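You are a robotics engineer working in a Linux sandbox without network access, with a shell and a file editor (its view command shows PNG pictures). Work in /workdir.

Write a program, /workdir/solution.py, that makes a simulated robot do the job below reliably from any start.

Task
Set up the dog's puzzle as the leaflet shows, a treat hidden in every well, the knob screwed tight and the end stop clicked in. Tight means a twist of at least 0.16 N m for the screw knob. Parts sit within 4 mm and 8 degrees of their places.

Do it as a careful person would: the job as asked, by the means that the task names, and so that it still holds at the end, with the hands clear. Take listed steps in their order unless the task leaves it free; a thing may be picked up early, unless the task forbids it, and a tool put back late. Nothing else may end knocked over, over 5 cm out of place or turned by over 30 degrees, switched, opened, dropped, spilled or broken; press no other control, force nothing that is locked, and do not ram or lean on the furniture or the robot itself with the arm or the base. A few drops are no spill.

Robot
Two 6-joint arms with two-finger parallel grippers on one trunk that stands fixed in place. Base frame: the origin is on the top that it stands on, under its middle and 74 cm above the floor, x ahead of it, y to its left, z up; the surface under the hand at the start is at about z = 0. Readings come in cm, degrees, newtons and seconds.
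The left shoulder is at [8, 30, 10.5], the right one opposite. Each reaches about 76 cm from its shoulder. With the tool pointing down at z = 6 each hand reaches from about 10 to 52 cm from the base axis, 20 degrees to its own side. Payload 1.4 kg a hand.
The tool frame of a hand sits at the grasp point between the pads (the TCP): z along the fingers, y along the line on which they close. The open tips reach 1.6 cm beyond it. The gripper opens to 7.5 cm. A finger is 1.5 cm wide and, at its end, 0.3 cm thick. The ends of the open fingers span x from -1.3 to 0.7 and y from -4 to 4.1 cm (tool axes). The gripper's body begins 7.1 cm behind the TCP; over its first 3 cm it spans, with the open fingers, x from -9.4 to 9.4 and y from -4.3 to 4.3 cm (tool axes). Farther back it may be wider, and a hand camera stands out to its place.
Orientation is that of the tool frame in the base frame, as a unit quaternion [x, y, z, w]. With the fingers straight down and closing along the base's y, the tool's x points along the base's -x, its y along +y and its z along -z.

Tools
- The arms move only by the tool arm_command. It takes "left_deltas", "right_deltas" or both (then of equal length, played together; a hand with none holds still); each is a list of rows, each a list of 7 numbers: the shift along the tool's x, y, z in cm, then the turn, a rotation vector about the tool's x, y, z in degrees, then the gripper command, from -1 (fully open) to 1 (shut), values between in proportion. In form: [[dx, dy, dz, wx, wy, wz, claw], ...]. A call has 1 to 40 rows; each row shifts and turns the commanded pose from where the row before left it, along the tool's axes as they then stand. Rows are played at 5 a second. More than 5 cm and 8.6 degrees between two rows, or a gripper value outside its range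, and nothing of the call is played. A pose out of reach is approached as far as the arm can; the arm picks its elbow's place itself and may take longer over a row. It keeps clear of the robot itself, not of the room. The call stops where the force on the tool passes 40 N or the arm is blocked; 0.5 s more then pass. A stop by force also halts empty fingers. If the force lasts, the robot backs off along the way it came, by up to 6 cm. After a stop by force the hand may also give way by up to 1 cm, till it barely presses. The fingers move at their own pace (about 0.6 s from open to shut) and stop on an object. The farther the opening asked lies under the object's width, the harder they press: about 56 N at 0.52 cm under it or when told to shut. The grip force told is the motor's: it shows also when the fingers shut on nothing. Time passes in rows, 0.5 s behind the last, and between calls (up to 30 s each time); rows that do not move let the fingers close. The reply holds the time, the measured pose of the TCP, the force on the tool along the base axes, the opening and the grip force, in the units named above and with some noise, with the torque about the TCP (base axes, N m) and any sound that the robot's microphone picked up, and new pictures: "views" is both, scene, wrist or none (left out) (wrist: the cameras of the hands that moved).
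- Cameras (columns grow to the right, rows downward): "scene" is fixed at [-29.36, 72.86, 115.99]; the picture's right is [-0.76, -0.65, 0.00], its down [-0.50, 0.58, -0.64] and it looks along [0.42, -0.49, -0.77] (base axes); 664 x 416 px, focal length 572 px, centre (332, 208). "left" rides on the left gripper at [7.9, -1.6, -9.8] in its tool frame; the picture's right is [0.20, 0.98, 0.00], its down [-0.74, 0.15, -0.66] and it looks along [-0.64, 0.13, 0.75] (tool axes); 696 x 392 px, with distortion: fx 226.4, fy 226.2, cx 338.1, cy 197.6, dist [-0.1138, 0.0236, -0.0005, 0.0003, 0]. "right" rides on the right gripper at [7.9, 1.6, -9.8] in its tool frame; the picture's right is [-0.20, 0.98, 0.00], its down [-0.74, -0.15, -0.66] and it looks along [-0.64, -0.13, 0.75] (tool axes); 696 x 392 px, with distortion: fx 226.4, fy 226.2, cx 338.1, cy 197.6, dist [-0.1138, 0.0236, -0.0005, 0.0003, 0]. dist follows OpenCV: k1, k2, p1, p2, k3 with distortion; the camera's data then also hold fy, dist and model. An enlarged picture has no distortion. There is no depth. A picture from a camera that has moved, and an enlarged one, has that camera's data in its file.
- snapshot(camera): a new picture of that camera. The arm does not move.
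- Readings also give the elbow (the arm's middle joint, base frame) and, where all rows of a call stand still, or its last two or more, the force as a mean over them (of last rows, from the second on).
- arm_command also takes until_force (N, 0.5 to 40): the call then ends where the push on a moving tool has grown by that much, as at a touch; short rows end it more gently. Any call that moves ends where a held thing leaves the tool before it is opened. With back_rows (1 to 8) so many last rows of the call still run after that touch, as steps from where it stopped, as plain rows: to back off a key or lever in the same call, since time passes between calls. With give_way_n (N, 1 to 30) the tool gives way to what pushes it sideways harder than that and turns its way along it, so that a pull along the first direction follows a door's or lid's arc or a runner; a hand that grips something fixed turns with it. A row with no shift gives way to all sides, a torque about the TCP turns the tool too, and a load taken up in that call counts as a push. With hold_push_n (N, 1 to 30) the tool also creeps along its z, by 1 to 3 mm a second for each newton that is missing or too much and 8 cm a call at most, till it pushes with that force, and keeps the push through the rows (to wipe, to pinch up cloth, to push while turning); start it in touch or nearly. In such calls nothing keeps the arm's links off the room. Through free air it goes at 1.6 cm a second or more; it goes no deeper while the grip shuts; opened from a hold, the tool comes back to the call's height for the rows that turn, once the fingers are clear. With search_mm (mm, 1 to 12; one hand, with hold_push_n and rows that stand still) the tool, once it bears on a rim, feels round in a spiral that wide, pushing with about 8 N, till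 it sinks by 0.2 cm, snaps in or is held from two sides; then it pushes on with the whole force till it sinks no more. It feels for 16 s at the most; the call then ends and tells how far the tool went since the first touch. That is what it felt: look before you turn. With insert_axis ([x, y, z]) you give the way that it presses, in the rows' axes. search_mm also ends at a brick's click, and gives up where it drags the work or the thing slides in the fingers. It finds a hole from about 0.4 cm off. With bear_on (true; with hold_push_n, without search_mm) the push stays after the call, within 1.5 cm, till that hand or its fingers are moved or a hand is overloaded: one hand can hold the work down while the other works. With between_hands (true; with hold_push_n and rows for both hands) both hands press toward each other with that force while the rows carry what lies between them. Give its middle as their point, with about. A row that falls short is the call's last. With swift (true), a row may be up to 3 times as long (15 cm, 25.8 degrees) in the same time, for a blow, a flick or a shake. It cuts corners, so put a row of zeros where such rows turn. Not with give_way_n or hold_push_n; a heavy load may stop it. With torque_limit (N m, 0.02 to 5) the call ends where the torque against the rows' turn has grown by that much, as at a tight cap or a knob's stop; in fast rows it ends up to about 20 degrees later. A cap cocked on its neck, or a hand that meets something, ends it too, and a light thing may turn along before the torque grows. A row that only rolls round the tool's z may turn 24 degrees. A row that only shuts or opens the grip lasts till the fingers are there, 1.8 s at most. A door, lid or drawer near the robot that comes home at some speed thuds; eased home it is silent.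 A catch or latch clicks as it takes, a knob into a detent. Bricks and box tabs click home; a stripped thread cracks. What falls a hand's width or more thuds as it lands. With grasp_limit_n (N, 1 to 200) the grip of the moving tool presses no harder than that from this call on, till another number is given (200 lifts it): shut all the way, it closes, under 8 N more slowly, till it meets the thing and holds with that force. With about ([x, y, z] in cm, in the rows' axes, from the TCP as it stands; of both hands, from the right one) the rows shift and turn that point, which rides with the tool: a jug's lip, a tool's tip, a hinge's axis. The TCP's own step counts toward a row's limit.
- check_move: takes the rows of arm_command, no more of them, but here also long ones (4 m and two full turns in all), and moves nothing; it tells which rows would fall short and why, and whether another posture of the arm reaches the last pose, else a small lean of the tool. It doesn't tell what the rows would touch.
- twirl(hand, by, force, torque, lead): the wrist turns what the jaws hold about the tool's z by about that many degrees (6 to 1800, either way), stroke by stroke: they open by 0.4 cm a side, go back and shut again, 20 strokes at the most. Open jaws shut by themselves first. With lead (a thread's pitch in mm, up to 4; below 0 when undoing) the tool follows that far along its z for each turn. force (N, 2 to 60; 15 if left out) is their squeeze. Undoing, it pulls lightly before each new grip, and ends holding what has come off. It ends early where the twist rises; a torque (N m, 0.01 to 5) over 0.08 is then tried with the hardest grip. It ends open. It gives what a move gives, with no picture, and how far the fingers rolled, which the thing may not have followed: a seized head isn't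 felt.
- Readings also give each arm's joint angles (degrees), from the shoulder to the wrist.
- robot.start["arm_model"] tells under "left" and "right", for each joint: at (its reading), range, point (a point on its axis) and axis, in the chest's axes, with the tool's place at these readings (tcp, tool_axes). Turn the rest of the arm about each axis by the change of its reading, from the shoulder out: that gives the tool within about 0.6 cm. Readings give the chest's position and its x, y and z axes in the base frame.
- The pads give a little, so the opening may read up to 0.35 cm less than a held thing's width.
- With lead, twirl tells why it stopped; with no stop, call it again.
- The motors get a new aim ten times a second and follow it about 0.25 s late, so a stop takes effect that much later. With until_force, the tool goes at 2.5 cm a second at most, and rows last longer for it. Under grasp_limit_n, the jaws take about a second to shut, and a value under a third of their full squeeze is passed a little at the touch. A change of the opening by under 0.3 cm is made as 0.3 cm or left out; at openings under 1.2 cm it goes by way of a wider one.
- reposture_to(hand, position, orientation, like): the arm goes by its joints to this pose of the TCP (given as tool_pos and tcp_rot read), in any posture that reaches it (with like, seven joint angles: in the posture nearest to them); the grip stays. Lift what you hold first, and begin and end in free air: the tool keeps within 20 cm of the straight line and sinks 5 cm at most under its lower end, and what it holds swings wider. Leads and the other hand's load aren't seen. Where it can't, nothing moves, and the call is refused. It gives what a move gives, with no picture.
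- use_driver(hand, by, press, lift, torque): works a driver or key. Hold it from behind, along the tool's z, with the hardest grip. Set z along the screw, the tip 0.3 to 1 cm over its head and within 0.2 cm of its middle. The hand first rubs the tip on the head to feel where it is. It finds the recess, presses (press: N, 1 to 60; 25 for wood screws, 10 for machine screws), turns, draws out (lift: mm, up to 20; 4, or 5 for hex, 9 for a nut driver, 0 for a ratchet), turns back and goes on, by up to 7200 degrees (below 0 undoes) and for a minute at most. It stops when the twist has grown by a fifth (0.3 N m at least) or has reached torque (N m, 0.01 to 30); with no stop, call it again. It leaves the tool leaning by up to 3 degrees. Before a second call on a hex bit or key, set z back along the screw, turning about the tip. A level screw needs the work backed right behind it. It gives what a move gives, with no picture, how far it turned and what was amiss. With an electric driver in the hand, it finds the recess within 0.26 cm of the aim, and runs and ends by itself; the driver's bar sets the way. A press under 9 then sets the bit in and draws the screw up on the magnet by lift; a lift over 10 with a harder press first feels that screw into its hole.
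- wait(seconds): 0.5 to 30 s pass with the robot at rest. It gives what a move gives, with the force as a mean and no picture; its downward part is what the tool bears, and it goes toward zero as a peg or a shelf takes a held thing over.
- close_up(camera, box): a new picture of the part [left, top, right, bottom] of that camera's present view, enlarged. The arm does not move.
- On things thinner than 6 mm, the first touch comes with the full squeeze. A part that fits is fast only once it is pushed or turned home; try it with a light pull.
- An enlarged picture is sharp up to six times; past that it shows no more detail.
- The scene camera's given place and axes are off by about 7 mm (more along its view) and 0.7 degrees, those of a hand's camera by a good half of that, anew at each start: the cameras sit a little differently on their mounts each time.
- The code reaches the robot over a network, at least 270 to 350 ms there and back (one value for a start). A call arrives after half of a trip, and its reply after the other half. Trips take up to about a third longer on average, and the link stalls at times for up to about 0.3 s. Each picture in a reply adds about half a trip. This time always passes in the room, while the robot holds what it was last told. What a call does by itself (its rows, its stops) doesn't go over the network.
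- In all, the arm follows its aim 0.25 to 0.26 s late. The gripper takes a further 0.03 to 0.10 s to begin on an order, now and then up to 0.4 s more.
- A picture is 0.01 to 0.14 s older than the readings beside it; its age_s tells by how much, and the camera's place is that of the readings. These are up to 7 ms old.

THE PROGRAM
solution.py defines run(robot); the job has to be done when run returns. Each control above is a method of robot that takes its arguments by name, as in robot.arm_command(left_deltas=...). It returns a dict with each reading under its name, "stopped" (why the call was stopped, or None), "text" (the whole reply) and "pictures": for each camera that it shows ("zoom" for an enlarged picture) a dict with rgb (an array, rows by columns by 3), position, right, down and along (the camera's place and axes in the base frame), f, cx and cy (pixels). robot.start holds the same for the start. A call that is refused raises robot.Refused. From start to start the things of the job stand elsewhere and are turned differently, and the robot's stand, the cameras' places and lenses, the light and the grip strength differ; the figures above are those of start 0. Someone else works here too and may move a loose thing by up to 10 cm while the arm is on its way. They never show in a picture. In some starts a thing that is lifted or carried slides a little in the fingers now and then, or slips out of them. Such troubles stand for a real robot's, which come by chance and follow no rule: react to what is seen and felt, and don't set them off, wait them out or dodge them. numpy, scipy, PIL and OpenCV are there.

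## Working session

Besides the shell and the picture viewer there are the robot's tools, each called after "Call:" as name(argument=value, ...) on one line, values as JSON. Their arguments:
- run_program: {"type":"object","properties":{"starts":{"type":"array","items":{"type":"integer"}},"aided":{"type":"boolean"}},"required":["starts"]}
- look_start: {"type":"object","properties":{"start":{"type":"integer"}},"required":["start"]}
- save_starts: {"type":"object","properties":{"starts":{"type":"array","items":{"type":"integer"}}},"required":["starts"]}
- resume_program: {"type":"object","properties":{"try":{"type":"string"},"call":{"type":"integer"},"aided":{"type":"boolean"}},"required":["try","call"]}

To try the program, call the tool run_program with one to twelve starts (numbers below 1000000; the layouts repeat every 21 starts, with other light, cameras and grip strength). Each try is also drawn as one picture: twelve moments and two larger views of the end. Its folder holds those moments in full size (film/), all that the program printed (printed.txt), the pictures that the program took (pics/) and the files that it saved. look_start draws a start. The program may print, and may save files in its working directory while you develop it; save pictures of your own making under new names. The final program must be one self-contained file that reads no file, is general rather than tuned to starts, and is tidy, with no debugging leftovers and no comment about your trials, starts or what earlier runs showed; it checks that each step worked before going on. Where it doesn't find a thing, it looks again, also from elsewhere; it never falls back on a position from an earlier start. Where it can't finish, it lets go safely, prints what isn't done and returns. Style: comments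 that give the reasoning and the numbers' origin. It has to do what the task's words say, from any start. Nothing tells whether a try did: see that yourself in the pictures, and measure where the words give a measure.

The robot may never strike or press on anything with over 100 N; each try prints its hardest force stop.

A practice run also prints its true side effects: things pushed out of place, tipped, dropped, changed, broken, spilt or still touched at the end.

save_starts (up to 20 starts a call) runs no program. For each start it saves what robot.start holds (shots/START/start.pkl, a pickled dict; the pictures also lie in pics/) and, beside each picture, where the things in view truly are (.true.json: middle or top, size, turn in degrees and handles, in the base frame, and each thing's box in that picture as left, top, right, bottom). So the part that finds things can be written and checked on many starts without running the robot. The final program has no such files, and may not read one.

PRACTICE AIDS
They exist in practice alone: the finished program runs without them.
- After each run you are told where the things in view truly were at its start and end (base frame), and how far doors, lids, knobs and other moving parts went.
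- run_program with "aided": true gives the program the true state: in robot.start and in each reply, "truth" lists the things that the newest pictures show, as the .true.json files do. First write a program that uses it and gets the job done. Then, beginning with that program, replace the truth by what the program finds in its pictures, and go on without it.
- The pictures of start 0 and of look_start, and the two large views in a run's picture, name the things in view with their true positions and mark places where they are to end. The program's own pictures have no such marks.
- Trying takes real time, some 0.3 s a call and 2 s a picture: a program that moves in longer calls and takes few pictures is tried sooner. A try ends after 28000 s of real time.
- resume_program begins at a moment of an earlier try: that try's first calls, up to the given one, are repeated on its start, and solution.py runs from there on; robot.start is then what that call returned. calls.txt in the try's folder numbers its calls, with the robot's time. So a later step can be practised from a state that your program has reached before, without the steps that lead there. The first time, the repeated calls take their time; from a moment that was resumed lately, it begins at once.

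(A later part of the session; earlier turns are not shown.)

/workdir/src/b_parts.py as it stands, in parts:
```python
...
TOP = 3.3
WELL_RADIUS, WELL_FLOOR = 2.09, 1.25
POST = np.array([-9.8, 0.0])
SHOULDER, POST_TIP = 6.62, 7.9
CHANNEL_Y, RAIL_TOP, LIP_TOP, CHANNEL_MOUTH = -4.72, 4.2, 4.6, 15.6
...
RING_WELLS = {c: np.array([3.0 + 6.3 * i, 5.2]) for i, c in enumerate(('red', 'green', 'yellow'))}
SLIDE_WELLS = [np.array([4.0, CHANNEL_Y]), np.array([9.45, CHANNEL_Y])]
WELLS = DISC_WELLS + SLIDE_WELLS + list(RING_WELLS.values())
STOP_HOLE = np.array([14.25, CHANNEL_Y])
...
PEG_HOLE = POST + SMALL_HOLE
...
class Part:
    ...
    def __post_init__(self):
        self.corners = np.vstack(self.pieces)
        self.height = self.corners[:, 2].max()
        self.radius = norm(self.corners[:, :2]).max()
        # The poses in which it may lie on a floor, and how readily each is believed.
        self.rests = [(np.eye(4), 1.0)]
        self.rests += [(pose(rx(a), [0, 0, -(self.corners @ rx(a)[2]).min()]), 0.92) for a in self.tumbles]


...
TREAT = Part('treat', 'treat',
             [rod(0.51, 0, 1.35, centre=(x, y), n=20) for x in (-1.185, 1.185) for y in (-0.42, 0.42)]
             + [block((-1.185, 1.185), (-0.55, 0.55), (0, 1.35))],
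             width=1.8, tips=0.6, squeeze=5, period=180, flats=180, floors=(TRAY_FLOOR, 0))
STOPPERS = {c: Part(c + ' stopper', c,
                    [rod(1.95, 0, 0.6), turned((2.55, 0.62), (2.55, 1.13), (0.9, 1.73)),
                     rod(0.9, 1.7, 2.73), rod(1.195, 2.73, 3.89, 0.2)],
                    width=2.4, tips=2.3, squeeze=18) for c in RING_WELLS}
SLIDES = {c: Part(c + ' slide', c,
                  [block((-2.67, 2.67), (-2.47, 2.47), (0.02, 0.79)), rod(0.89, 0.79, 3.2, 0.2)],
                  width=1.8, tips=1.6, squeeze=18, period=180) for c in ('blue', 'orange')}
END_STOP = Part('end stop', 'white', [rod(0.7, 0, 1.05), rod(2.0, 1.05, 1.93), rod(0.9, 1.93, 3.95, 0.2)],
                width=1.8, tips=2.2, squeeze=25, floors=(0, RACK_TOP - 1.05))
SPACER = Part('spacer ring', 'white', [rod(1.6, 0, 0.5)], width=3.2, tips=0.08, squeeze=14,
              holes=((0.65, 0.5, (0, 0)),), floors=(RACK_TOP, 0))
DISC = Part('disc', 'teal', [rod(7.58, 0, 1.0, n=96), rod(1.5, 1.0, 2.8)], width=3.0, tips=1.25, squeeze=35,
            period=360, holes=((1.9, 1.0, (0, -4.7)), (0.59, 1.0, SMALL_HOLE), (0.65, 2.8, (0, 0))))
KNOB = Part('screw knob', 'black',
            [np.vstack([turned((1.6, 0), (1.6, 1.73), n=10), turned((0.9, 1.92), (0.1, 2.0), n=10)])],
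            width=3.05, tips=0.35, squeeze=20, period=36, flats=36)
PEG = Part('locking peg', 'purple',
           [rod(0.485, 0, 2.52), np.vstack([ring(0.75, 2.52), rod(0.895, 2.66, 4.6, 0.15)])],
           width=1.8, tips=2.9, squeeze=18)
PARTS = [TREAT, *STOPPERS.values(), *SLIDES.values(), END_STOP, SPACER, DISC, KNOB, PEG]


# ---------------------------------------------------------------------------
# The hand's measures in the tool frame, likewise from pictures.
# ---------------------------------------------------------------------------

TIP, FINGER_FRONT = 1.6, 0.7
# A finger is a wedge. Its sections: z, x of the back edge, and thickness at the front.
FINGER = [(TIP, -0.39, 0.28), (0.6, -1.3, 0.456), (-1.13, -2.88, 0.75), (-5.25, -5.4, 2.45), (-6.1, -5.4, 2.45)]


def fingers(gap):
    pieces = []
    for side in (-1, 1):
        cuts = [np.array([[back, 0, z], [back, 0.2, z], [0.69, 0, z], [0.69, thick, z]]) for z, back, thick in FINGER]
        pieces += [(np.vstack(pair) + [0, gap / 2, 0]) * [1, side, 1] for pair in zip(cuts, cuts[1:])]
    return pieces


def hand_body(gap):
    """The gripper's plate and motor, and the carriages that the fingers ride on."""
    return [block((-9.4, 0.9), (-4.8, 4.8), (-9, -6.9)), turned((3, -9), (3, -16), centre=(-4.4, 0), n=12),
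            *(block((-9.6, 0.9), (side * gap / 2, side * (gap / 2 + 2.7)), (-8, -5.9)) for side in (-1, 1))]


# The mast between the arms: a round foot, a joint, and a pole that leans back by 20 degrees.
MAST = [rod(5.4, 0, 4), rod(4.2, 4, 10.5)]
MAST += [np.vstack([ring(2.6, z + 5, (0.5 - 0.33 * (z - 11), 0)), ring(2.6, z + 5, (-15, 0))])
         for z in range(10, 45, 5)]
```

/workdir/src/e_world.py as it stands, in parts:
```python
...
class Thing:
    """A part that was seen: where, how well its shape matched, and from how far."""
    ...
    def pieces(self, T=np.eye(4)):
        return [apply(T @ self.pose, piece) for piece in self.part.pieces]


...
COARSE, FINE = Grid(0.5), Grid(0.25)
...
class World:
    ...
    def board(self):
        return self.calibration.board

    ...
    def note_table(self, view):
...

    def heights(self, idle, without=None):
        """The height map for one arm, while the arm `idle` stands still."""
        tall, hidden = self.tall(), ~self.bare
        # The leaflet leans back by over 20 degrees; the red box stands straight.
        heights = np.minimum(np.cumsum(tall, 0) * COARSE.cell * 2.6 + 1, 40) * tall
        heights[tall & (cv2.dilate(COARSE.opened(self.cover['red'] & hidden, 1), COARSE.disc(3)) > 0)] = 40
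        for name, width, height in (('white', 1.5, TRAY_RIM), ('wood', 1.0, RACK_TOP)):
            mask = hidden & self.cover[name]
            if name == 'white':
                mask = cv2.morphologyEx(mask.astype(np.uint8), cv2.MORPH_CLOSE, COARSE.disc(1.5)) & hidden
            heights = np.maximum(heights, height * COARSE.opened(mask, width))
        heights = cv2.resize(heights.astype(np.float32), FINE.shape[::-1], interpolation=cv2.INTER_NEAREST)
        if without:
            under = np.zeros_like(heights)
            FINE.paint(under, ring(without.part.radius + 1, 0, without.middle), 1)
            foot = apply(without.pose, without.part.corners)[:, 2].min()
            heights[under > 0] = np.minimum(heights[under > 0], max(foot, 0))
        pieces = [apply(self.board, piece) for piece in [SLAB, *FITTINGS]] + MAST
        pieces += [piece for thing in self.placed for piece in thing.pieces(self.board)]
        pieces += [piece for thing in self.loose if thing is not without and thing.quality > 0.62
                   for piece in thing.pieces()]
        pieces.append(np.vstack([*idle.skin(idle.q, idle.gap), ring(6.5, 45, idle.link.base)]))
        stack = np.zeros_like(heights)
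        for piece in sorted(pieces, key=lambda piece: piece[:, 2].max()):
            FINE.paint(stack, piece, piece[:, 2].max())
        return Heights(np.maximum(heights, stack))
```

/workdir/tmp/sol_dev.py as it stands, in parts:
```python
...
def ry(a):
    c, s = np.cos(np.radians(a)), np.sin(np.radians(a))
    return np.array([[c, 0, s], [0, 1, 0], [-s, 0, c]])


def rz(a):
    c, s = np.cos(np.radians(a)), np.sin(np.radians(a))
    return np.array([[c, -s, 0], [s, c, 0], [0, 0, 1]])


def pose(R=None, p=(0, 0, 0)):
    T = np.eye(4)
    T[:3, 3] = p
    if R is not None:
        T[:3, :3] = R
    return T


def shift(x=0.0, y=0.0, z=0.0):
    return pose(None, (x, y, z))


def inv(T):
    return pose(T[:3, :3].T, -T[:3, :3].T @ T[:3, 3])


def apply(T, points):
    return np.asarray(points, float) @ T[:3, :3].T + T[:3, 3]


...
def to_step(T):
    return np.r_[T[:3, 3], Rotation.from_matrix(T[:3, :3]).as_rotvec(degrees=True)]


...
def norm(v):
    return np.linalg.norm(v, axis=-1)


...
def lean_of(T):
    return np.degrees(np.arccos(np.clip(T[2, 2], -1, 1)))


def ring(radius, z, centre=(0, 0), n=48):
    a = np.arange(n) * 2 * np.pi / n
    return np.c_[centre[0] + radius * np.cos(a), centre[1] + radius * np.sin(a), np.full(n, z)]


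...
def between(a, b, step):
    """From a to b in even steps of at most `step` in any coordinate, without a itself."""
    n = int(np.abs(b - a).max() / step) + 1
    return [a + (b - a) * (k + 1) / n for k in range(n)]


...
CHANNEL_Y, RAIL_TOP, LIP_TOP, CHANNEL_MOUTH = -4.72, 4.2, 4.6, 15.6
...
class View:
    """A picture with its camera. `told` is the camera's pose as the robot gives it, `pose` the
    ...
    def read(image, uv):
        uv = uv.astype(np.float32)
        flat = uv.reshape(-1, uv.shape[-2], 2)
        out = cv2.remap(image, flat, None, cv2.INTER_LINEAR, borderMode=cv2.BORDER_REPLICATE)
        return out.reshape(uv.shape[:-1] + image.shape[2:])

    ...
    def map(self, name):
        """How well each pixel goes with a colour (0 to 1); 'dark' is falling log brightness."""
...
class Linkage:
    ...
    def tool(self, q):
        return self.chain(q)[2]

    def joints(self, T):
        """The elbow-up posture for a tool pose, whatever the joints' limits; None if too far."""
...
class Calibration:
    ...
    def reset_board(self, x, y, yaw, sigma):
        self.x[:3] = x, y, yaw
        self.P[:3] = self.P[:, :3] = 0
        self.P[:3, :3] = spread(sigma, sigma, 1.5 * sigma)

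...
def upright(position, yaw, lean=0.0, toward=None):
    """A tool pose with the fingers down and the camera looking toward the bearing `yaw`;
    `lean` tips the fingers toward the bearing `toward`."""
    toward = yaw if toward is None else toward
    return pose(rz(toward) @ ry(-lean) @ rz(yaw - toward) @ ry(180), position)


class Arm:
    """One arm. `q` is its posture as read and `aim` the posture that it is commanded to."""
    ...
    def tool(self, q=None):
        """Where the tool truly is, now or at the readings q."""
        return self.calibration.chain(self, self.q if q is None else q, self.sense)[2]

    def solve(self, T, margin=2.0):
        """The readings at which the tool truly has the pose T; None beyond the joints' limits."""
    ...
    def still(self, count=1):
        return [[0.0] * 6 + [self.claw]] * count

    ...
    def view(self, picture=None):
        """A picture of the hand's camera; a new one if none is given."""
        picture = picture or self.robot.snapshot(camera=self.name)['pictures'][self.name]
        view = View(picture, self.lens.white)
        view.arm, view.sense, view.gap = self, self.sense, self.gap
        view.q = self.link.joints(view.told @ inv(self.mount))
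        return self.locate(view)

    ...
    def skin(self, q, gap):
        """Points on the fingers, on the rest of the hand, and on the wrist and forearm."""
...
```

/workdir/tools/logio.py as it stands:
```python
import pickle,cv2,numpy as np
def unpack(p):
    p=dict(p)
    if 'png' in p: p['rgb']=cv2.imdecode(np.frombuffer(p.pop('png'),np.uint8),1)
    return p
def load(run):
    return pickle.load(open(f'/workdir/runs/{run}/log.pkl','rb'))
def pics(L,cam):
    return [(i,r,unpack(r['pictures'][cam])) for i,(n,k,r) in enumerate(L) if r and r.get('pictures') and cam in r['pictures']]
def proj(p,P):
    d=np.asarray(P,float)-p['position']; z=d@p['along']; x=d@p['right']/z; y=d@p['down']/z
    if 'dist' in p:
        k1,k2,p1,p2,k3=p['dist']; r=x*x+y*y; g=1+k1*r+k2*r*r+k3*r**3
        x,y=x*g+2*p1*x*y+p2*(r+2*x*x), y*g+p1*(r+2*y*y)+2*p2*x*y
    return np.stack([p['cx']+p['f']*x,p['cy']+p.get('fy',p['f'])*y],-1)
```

View /workdir/tmp/a.png

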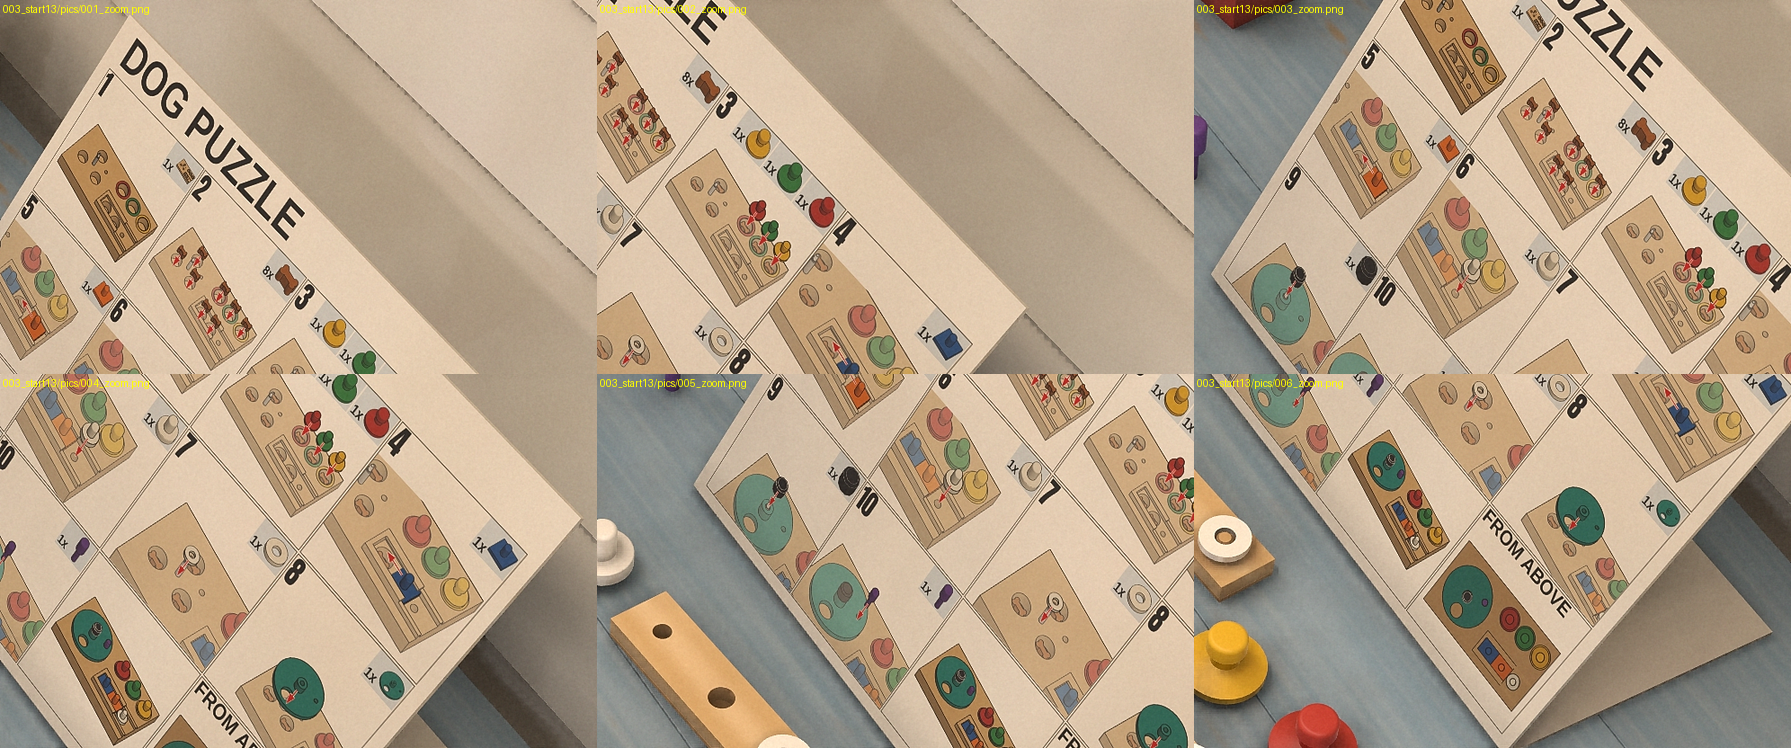

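```bash
cd /workdir && python3 - <<'E'
import cv2,numpy as np
a=cv2.imread('runs/003_start13/pics/004_zoom.png'); b=cv2.imread('runs/003_start13/pics/003_zoom.png'); c=cv2.imread('runs/003_start13/pics/006_zoom.png')
print(a.shape)
A=cv2.resize(a[130:340,110:300],None,fx=3.5,fy=3.5,interpolation=cv2.INTER_CUBIC)
B=cv2.resize(b[70:280,320:510],None,fx=3.5,fy=3.5,interpolation=cv2.INTER_CUBIC)
C=cv2.resize(c[180:390,240:430],None,fx=3.5,fy=3.5,interpolation=cv2.INTER_CUBIC)
cv2.imwrite('tmp/a.png',np.hstack([A,B,C]))
E
```

```text
(416, 664, 3)
```

View /workdir/tmp/a.png

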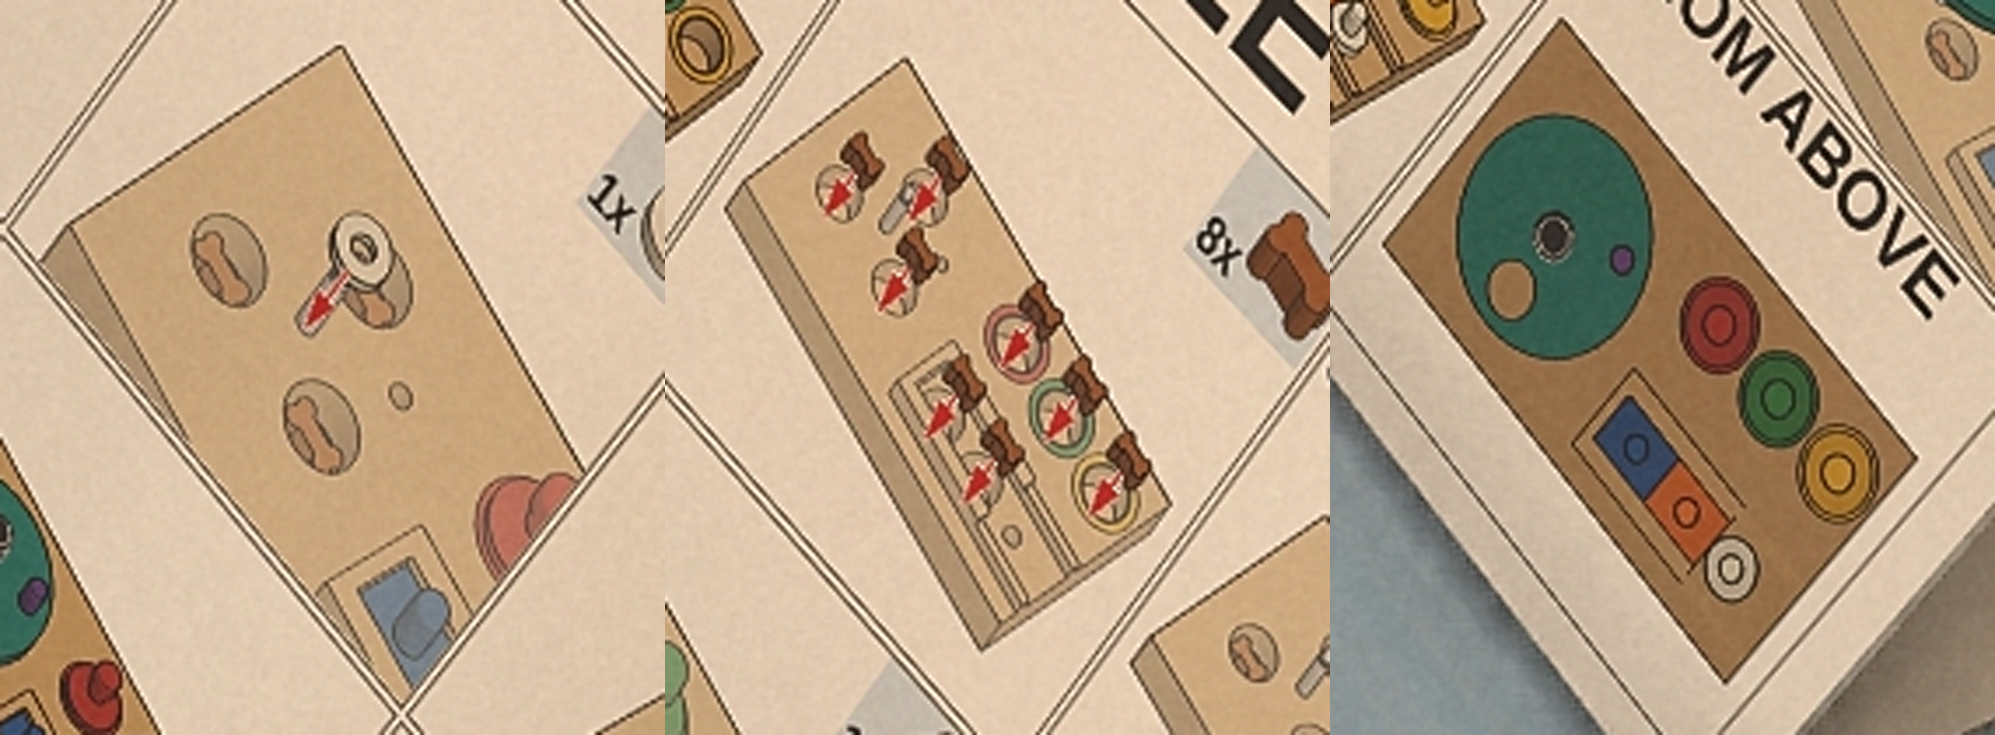

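```bash
cd /workdir && python3 - <<'E'
import re
s=open('src/b_parts.py').read()
s=s.replace('''PARTS = [TREAT, *STOPPERS.values(), *SLIDES.values(), END_STOP, SPACER, DISC, KNOB, PEG]
''','''PARTS = [TREAT, *STOPPERS.values(), *SLIDES.values(), END_STOP, SPACER, DISC, KNOB, PEG]


@dataclass(eq=False)
class Goal:
    """Where a part belongs, in the board's frame."""

    part: Part
    spot: np.ndarray
    foot: float
    rims: tuple           # heights at which its foot can catch on the way down
    name: str = ''

    def __post_init__(self):
        self.name = self.name or self.part.name
        self.pose = shift(*self.spot, self.foot)
        # A slide is let into the channel's open end; all else goes straight down.
        self.entry = shift(CHANNEL_MOUTH, CHANNEL_Y, TOP) if self.part in SLIDES.values() else self.pose


# In the leaflet's order. It shows the treats lying along the board.
GOALS = [Goal(TREAT, well, WELL_FLOOR, (TOP,), f'treat in well {k + 1}') for k, well in enumerate(WELLS)]
GOALS += [Goal(STOPPERS[colour], well, TOP - 0.6, (TOP,)) for colour, well in RING_WELLS.items()]
GOALS += [Goal(part, well, TOP, (RAIL_TOP,)) for part, well in zip(SLIDES.values(), SLIDE_WELLS)]
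GOALS += [Goal(END_STOP, STOP_HOLE, TOP - 1.05, (TOP,)),
          Goal(SPACER, POST, TOP, (POST_TIP, SHOULDER)),
          Goal(DISC, POST, TOP + 0.5, (POST_TIP, SHOULDER)),
          Goal(KNOB, POST, SHOULDER, (POST_TIP,)),
          Goal(PEG, PEG_HOLE, TOP - 1.0, (TOP + 1.5, TOP))]
''')
s=s.replace('''        self.radius = norm(self.corners[:, :2]).max()
''','''        self.radius = norm(self.corners[:, :2]).max()
        self.opening = self.width + 1.8
''')
open('src/b_parts.py','w').write(s)
s=open('src/e_world.py').read()
s=s.replace('''    def heights(self, idle, without=None):
        """The height map for one arm, while the arm `idle` stands still."""''','''    def heights(self, without=None):
        """The height map of all but the arms and the thing `without`."""''')
s=s.replace('''        pieces.append(np.vstack([*idle.skin(idle.q, idle.gap), ring(6.5, 45, idle.link.base)]))
''','')
open('src/e_world.py','w').write(s)
E
cat > src/f_plan.py <<'E'


# ---------------------------------------------------------------------------
# Planning: which hand takes a part and how, and the way there.
# ---------------------------------------------------------------------------

# Grasps differ in yaw and in lean about the closing line, which leaves the pads upright.
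# 18 degrees divide both the knob's flats and a half turn; leaning out adds 12 cm of reach.
YAWS = np.arange(0, 360, 18)
LEANS = (0, 12, 22, 30, -15, -30)


def grasp_pose(part, yaw, lean):
    """The tool's pose in a part's frame: the pads' middle on its axis, the tips at their height."""
    T = upright((0, 0, 0), yaw, lean)
    pad = apply(T, [-0.1, 0, 0.9])
    lowest = apply(T, [[FINGER[0][1], 0, TIP], [FINGER_FRONT, 0, TIP]])[:, 2].min()
    return shift(-pad[0], -pad[1], part.tips - lowest) @ T


def rise_over(part):
    """How far over its grasp the hand waits, with the tips well above the part."""
    return part.height - part.tips + 1.8


def folded(costs, part):
    """The costs of placing a part by each grasp, turned whichever way it looks the same."""
    steps = int(part.period // YAWS[1]) or 1
    return np.min([np.roll(costs, k, -1) for k in range(0, len(YAWS), steps)], 0)


@dataclass
class Plan:
    cost: float
    arm: Arm = None
    grasp: np.ndarray = None    # the tool in the part's frame
    halfway: np.ndarray = None  # where the part is set down for a new grasp, if it has to be


class Planner:
    # The cost of a stance by the widest margin of the height map that it keeps.
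    CROWDING = (6.0, 2.0, 0.4, 0.0)

    def __init__(self, world, arms):
        self.world, self.arms = world, arms

    def off_the_arms(self, arm, points):
        """The distance from the own arm's column and from the other, folded arm."""
        return min(norm(points[:, :2] - other.link.base[:2]).min() - (5.8 if other is arm else 9)
                   for other in self.arms)

    def cost(self, arm, T, gap, heights, rise):
        """How awkward a tool pose is; infinite if it or the pose `rise` above it can't be had.
        What is clear of a height map stays clear on the way straight up."""
        q = arm.solve(T, 3)
        high = None if q is None else arm.solve(shift(z=rise) @ T, 2)
        if high is None:
            return np.inf
        tips, body, links = arm.skin(q, gap)
        if self.off_the_arms(arm, np.vstack([tips, body])) < 0:
            return np.inf
        bulk = np.vstack([body, links])
        levels = [k for k in range(4) if heights.room(tips, k) > -0.05 and heights.room(bulk, min(k + 1, 3)) > 0.8]
        if not levels:
            return np.inf
        margin = np.min([q - arm.link.low, arm.link.high - q, high - arm.link.low, arm.link.high - high])
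        return self.CROWDING[levels[-1]] + (5 / margin) ** 2 + (q[4] / 30) ** 2 + (q[5] / 90) ** 2

    def costs(self, part, P, gap, heights, rise, wanted=None):
        """The cost of each arm, lean and yaw for a part at the pose P."""
        costs = np.full((2, len(LEANS), len(YAWS)), np.inf)
        if wanted is None:
            wanted = np.broadcast_to(YAWS % (part.flats or 1) == 0, costs.shape)
        for a, l, y in np.argwhere(wanted):
            T = P @ grasp_pose(part, YAWS[y], LEANS[l])
            costs[a, l, y] = self.cost(self.arms[a], T, gap, heights, rise) + (LEANS[l] / 25) ** 2
        return costs

    def stations(self, goal):
        """The poses that a held part has to take on the board, and how far it hovers above them."""
        poses = [goal.pose] if goal.entry is goal.pose else [goal.entry, goal.pose]
        if goal.part is TREAT:
            poses = [shift(*goal.spot, TOP)]   # the height map has no wells
        if goal.part is KNOB:
            poses += [goal.pose @ pose(rz(turn)) for turn in (-45, 45)]
        return [self.world.board @ P for P in poses], goal.rims[0] + 1.5 - poses[0][2, 3]

    def goal_costs(self, goal):
        heights, part, costs = self.world.heights(), goal.part, None
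        poses, rise = self.stations(goal)
        for P in poses:
            more = self.costs(part, P, part.width + 0.8, heights, rise, None if costs is None else costs < np.inf)
            costs = more if costs is None else np.maximum(costs, more)
        if part is KNOB:
            costs[:, 1:] = np.inf   # it is screwed about the tool's own axis
        return folded(costs, part)

    def pick_costs(self, thing):
        part = thing.part
        costs = self.costs(part, thing.pose, part.opening, self.world.heights(thing), rise_over(part))
        for a, l, y in np.argwhere(costs < np.inf):
            # Among equals, stay with the posture that the arm is in.
            T = thing.pose @ grasp_pose(part, YAWS[y], LEANS[l])
            costs[a, l, y] += 0.5 * min(norm(to_step(inv(self.arms[a].tool()) @ T)[3:]) / 20, 1)
        return costs

    def choose(self, part, costs, halfway=None, extra=0.0):
        a, l, y = np.unravel_index(costs.argmin(), costs.shape)
        return Plan(costs.min() + extra, self.arms[a], grasp_pose(part, YAWS[y], LEANS[l]), halfway)

    def free_spots(self, thing, arms):
        """Bare places on the table, the handiest for these arms first."""
        heights = self.world.heights(thing).widened[0][::2, ::2]
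        free = ((heights < 0.3) & self.world.bare).astype(np.uint8)
        room = cv2.distanceTransform(free, cv2.DIST_L2, 5) * COARSE.cell - thing.part.radius
        points = COARSE.points
        reaches = [norm(points[..., :2] - arm.link.base[:2]) for arm in arms]
        rank = sum(((reach - 30) / 10) ** 4 for reach in reaches) - np.minimum(room, 4)
        rank[(room < 1) | (points[..., 0] < 5) | (np.abs(points[..., 1]) > 55)] = np.inf
        while rank.min() < 40:
            spot = points.reshape(-1, 3)[rank.argmin()]
            rank[norm(points - spot) < 5] = np.inf
            yield spot

    def plan(self, thing, placing):
        """The best grasp for a thing, given the costs of placing it. If no grasp serves well at both
        ends, it is set down on the way, to be taken afresh by either hand."""
        part, picking = thing.part, self.pick_costs(thing)
        best = self.choose(part, picking + placing)
        if best.cost < picking.min() + placing.min() + 8 or picking.min() == np.inf:
            return best
        arms = [self.arms[costs.min((1, 2)).argmin()] for costs in (picking, placing)]
        heights = self.world.heights(thing)
        wanted = np.broadcast_to(((picking < np.inf) | (placing < np.inf)).any(-1, keepdims=True), picking.shape)
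        allowed = np.where(YAWS % (part.flats or 1) == 0, 0, np.inf)
        for count, spot in enumerate(self.free_spots(thing, arms)):
            there = self.costs(part, shift(*spot), part.opening, heights, rise_over(part), wanted)
            for k, yaw in enumerate(YAWS):
                by_grasp = np.roll(there, -k, -1) + allowed
                plan = self.choose(part, picking + by_grasp, pose(rz(yaw), spot), (by_grasp + placing).min() + 3)
                best = min(best, plan, key=lambda p: p.cost)
            if count >= (2 if best.cost < 25 else 8):
                break
        return best

    def points(self, arm, q):
        """The hand with its load, and the links behind it."""
        tips, body, links = arm.skin(q, arm.gap)
        load = [apply(arm.tool(q) @ arm.held.pose, arm.held.part.corners[::3])] if arm.held else []
        return np.vstack([tips, body, *load]), links

    def raised(self, arm, q, height):
        """Postures from q straight up, till all of the hand is at that height. Where the arm is
        stretched too far for that, it swings up about its shoulder."""
        postures, T = [q], arm.tool(q)
        rise = height - self.points(arm, q)[0][:, 2].min()
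        for z in between(np.zeros(1), np.array([rise]), 2.0) if rise > 0.1 else ():
            q = arm.solve(shift(z=z[0]) @ T, 1)
            if q is None:
                now = arm.tool(postures[-1])[:3, 3]
                swing = np.degrees((T[2, 3] + z[0] - now[2]) / norm((now - arm.link.base)[:2]))
                q = postures[-1] - swing * np.eye(6)[1]
            postures.append(q)
        return postures

    def tucked(self, arm, azimuth, lean=0):
        """The hand drawn in and high up, where it can swing over everything on the table."""
        return arm.link.joints(upright(arm.link.base * [1, 1, 0] + rz(azimuth) @ [24, 0, 15], azimuth, lean))

    def route(self, arm, goal, without=None):
        """Postures that lead up, across and down to the posture `goal`; None if there is no way."""
        heights = self.world.heights(without)

        def clear(q, level):
            hand, links = self.points(arm, q)
            return (heights.room(np.vstack([hand, links]), level) > 0.3 * level
                    and self.off_the_arms(arm, hand) > 0)

        first, last = self.tucked(arm, arm.q[0]), self.tucked(arm, goal[0])
        detours = ([], [self.tucked(arm, (arm.q[0] + goal[0]) / 2)], [first], [last], [first, last])
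        # Every loose part is lower than 4.7 cm, so a hand at 5.8 also clears one that was moved.
        for level, vias, height in itertools.product((3, 2, 1), detours, (5.8, 9.2, 12.5)):
            up, down = self.raised(arm, arm.q, height), self.raised(arm, goal, height)
            corners = [up[-1], *vias, down[-1]]
            across = [q for a, b in zip(corners, corners[1:]) for q in between(a, b, 5)]
            if all(clear(q, level) for q in across):
                # The arm trails its command, so it pauses at the corners.
                return up[1:] + up[1:][-1:] + across + (down[::-1] if len(down) > 1 else [])
        return None
E
cat > tmp/t_plan.py <<'E'
import sys,time,json,types; sys.path.insert(0,'/workdir/tools')
from dev import *
def world_of(st):
    D=pickle.load(open(f'/workdir/shots/{st}/start.pkl','rb')); W=World()
    tr=[]
    for c in('scene','left','right'):
        for t in json.load(open(f'/workdir/shots/{st}/pics/000_{c}.true.json'))['things']:
            if 'centre' in t and not any(t['name']==u['name'] and t['centre']==u['centre'] for u in tr): tr.append(t)
    b=[t for t in tr if 'board' in t['name']][0]
    W.calibration.reset_board(*b['centre'][:2],b['yaw'],.1)
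    R=types.SimpleNamespace(start=D); arms=[Arm(R,n,W.calibration) for n in('left','right')]
    for t in tr:
        for p in PARTS:
            if p.name in t['name']: W.loose.append(Thing(p,pose(rz(t['yaw']),[*t['centre'][:2],t['foot_top_z'][0]])))
    W.note_table(View(D['pictures']['scene']))
    for a in arms: W.note_table(a.view(D['pictures'][a.name]))
    return W,arms,tr
if __name__=='__main__':
  for st in map(int,sys.argv[1:]):
    W,arms,tr=world_of(st); W.bare[:]|=COARSE.points[...,0]<58; P=Planner(W,arms); out=[]; t0=time.time()
    for g in GOALS:
        ts=[t for t in W.loose if t.part is g.part]
        pc=P.goal_costs(g)
        if not ts: out.append(f'{g.name[:6]}:?{pc.min():.0f}'); continue
        t=min(ts,key=lambda t:(P.pick_costs(t)+pc).min()) 
        p=P.plan(t,pc)
        out.append(f"{g.name[:6]}:{p.arm.name[0]}{lean_of(p.grasp@pose(ry(180))):.0f}/{p.cost:.0f}"+('' if p.halfway is None else f'R{p.halfway[:2,3]}'))
        W.loose.remove(t); W.placed.append(Thing(g.part,g.pose))
    print(st,W.calibration.x[:3],'%.0fs'%(time.time()-t0),' '.join(out),flush=True)
E
python3 - <<'E'
import sys; sys.path.insert(0,'/workdir/tools'); sys.path.insert(0,'/workdir/tmp')
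from t_plan import *
W,arms,tr=world_of(0); print(arms[0].link.low,arms[0].link.high,arms[1].link.low,arms[1].link.high); print(set(t['name'] for t in tr))
print([len(p) for p in arms[0].skin(arms[0].q,3)])
E
python3 tmp/t_plan.py 0 1
```

```text
[-173.  -88.    2.  -88.  -88. -118.] [148. 118. 175.  88.  88. 118.] [-148.  -88.    2.  -88.  -88. -118.] [173. 118. 175.  88.  88. 118.]
{'bone shaped treat', 'dog puzzle board', 'red stopper', 'green stopper', 'yellow stopper', 'orange slide', 'blue slide', 'puzzle disc', 'spacer ring'}
[502, 293, 45]
0 [ 29.1   3.5 -89. ] 6s treat :r22/3 treat :r22/3 treat :r12/2 treat :r0/7 treat :r0/10R[11.5  0. ] treat :r0/1 treat :r0/1 treat :r0/1 red st:r12/2 green :r0/1 yellow:r0/1 blue s:l12/2 orange:l12/1 end st:?1 spacer:l22/3 disc:l0/4 screw :?1 lockin:?0
1 [ 23.2  19.7 -92. ] 10s treat :l0/2 treat :l0/2 treat :l0/1 treat :l0/inf treat :l0/inf treat :l0/3 treat :r12/1 treat :r0/1 red st:r22/2 green :l0/1 yellow:r0/1 blue s:l0/1 orange:l0/0 end st:?0 spacer:l0/1 disc:l0/3 screw :?1 lockin:?0
```

```bash
cd /workdir && python3 - <<'E'
s=open('src/f_plan.py').read()
s=s.replace('''            poses = [shift(*goal.spot, TOP)]   # the height map has no wells
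''','''            poses = [shift(*goal.spot, LIP_TOP)]   # the height map is too coarse for the wells
''')
s=s.replace("goal.rims[0] + 1.5 - poses[0][2, 3]","max(goal.rims[0] + 1.5 - poses[0][2, 3], 1)")
open('src/f_plan.py','w').write(s)
E
(python3 tmp/t_plan.py 0 1 2 3 4 5 6 7 8 9 > tmp/p0.txt &  python3 tmp/t_plan.py 10 11 12 13 14 15 16 17 18 19 > tmp/p1.txt; wait); cat tmp/p0.txt tmp/p1.txt | sed 's/treat ://g'
```

```text
0 [ 29.1   3.5 -89. ] 6s r22/3 r22/3 r12/2 r0/1 r0/1 r0/1 r0/1 r0/1 red st:r12/2 green :r0/1 yellow:r0/1 blue s:l12/2 orange:l12/1 end st:?1 spacer:l22/3 disc:l0/4 screw :?1 lockin:?0
1 [ 23.2  19.7 -92. ] 6s l0/2 l0/2 l0/1 l0/1 r12/1 l0/2 r12/1 r0/1 red st:r22/2 green :l0/1 yellow:r0/1 blue s:l0/1 orange:l0/0 end st:?0 spacer:l0/1 disc:l0/3 screw :?1 lockin:?0
2 [ 28.5  25.  -90. ] 5s l0/2 l0/2 l0/2 l0/2 r12/2 l12/3 r22/3 r12/2 red st:l0/1 green :l12/1 yellow:r12/1 blue s:l0/1 orange:l0/1 end st:?0 spacer:l0/1 disc:l0/2 screw :?2 lockin:?0
3 [ 28.5 -15.  -90. ] 5s r0/1 r0/1 r0/1 r0/1 r0/1 r0/1 r0/1 r0/1 red st:r0/0 green :r12/1 yellow:r0/1 blue s:r12/2 orange:l15/8R[11.5  6.5] end st:?0 spacer:r0/1 disc:l12/2 screw :?1 lockin:?0
4 [ 22.4 -20.3 -89. ] 6s r0/1 r0/1 r0/1 r0/1 r0/1 r0/1 r0/1 r0/1 red st:r0/1 green :r0/0 yellow:r22/2 blue s:r12/2 orange:l12/5R[29.  5.] end st:?1 spacer:r0/1 disc:r0/2 screw :?1 lockin:?0
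5 [23.1 13.1 88. ] 7s r0/1 r0/1 r12/2 r22/2 r30/4 r12/1 r15/7R[ 7.5 -8.5] r15/7R[ 7.5 -8.5] red st:r12/1 green :r30/3 yellow:r0/4R[ 7.5 -9. ] blue s:l0/0 orange:l22/2 end st:?0 spacer:l0/1 disc:l0/1 screw :?1 lockin:?0
6 [ 26.1  14.2 -91. ] 5s l0/2 l0/2 r22/3 r12/1 r0/0 r12/2 r12/2 r0/1 red st:r30/3 green :r12/1 yellow:r0/0 blue s:l0/1 orange:l22/2 end st:?0 spacer:l12/2 disc:l0/1 screw :?1 lockin:?0
7 [ 25.2 -11.2 -87. ] 5s r0/1 r0/1 r0/2 r0/1 r0/1 r0/1 r0/2 r0/1 red st:r12/1 green :r0/0 yellow:r12/1 blue s:l30/7R[8.  8.5] orange:r22/4 end st:?1 spacer:r0/1 disc:l12/3 screw :?1 lockin:?0
8 [ 29.  -13.8 -93. ] 6s r0/1 r0/1 r0/1 r0/1 r0/1 r0/1 r0/1 r0/1 red st:r12/1 green :r12/1 yellow:r0/1 blue s:l12/4R[12. -5.] orange:l0/4R[12.5  0. ] end st:?1 spacer:r0/1 disc:l0/3 screw :?1 lockin:?0
9 [ 28.5  25.  -86. ] 5s l0/2 l0/1 l0/1 l0/1 l0/1 l0/2 l12/2 r22/3 red st:l22/2 green :l0/1 yellow:r22/2 blue s:l12/1 orange:l0/0 end st:?0 spacer:l0/1 disc:l0/3 screw :?1 lockin:?0
10 [ 26.9  16.3 -94. ] 6s l0/2 l0/3 l0/3 r12/1 r0/1 r22/2 r12/2 r0/1 red st:r22/2 green :l12/1 yellow:r0/1 blue s:l0/1 orange:l12/1 end st:?0 spacer:l0/2 disc:l0/3 screw :?1 lockin:?0
11 [ 30.3  -4.  -90. ] 6s r12/2 r12/1 r0/1 r0/1 r0/0 r0/1 r0/1 r0/1 red st:r0/1 green :r0/1 yellow:r12/1 blue s:l22/3 orange:l30/13R[12.5  4. ] end st:?1 spacer:r12/3 disc:l0/3 screw :?1 lockin:?0
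12 [ 28.2 -15.7 -91. ] 6s r0/1 r0/1 r0/1 r0/1 r0/1 r0/1 r0/1 r0/1 red st:r0/1 green :r12/1 yellow:r0/1 blue s:l12/4R[12.  0.] orange:l0/4R[12.  0.] end st:?0 spacer:r0/2 disc:l12/4 screw :?1 lockin:?0
13 [ 23.   -1.6 -84. ] 6s r12/2 r12/2 r0/1 r0/1 r0/1 r0/1 r0/1 r30/5 red st:r0/0 green :?0 yellow:r0/0 blue s:l22/3 orange:l22/2 end st:?1 spacer:r12/2 disc:l0/4 screw :?1 lockin:l22/2
14 [ 23.8  10.1 -92. ] 5s r30/4 r30/4 r12/2 r0/1 r0/1 r12/2 r0/0 ?0 red st:r12/1 green :r0/1 yellow:r0/0 blue s:l0/1 orange:l0/1 end st:?0 spacer:l12/3 disc:l0/3 screw :?1 lockin:l12/1
15 [ 28.1  24.3 -90. ] 6s l0/2 l0/2 l0/2 l0/1 l0/2 l0/2 l12/2 r12/2 red st:l0/1 green :l12/1 yellow:r12/1 blue s:l0/1 orange:l30/4 end st:?0 spacer:l0/2 disc:l0/3 screw :?1 lockin:?0
16 [ 28.8  24.7 -94. ] 5s l0/2 l0/2 l0/2 l0/2 l0/2 l12/2 l12/3 r12/2 red st:l30/3 green :l22/2 yellow:r12/1 blue s:l0/1 orange:l0/1 end st:?0 spacer:l0/1 disc:l0/2 screw :?1 lockin:?0
17 [ 22.7 -16.  -88. ] 5s r0/1 r0/1 r0/1 r0/1 r0/1 r0/1 r0/2 r0/1 red st:r22/2 green :r0/0 yellow:r22/2 blue s:r22/4 orange:l0/6R[  5. -13.] end st:?1 spacer:r0/2 disc:l0/4 screw :?1 lockin:?0
18 [ 24.6 -20.  -93. ] 5s r0/2 r0/1 r0/2 r0/2 r0/2 r0/2 r0/2 r0/2 red st:r0/1 green :r12/1 yellow:r0/0 blue s:r12/2 orange:r30/5 end st:?1 spacer:r0/2 disc:r0/3 screw :?1 lockin:?0
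19 [ 29.5  15.7 -92. ] 5s l0/2 l15/4 r30/4 r12/1 r0/1 r22/3 r12/1 ?0 red st:r22/2 green :r30/3 yellow:r0/1 blue s:l0/1 orange:l0/1 end st:?0 spacer:l12/1 disc:l0/1 screw :?1 lockin:l0/0
```

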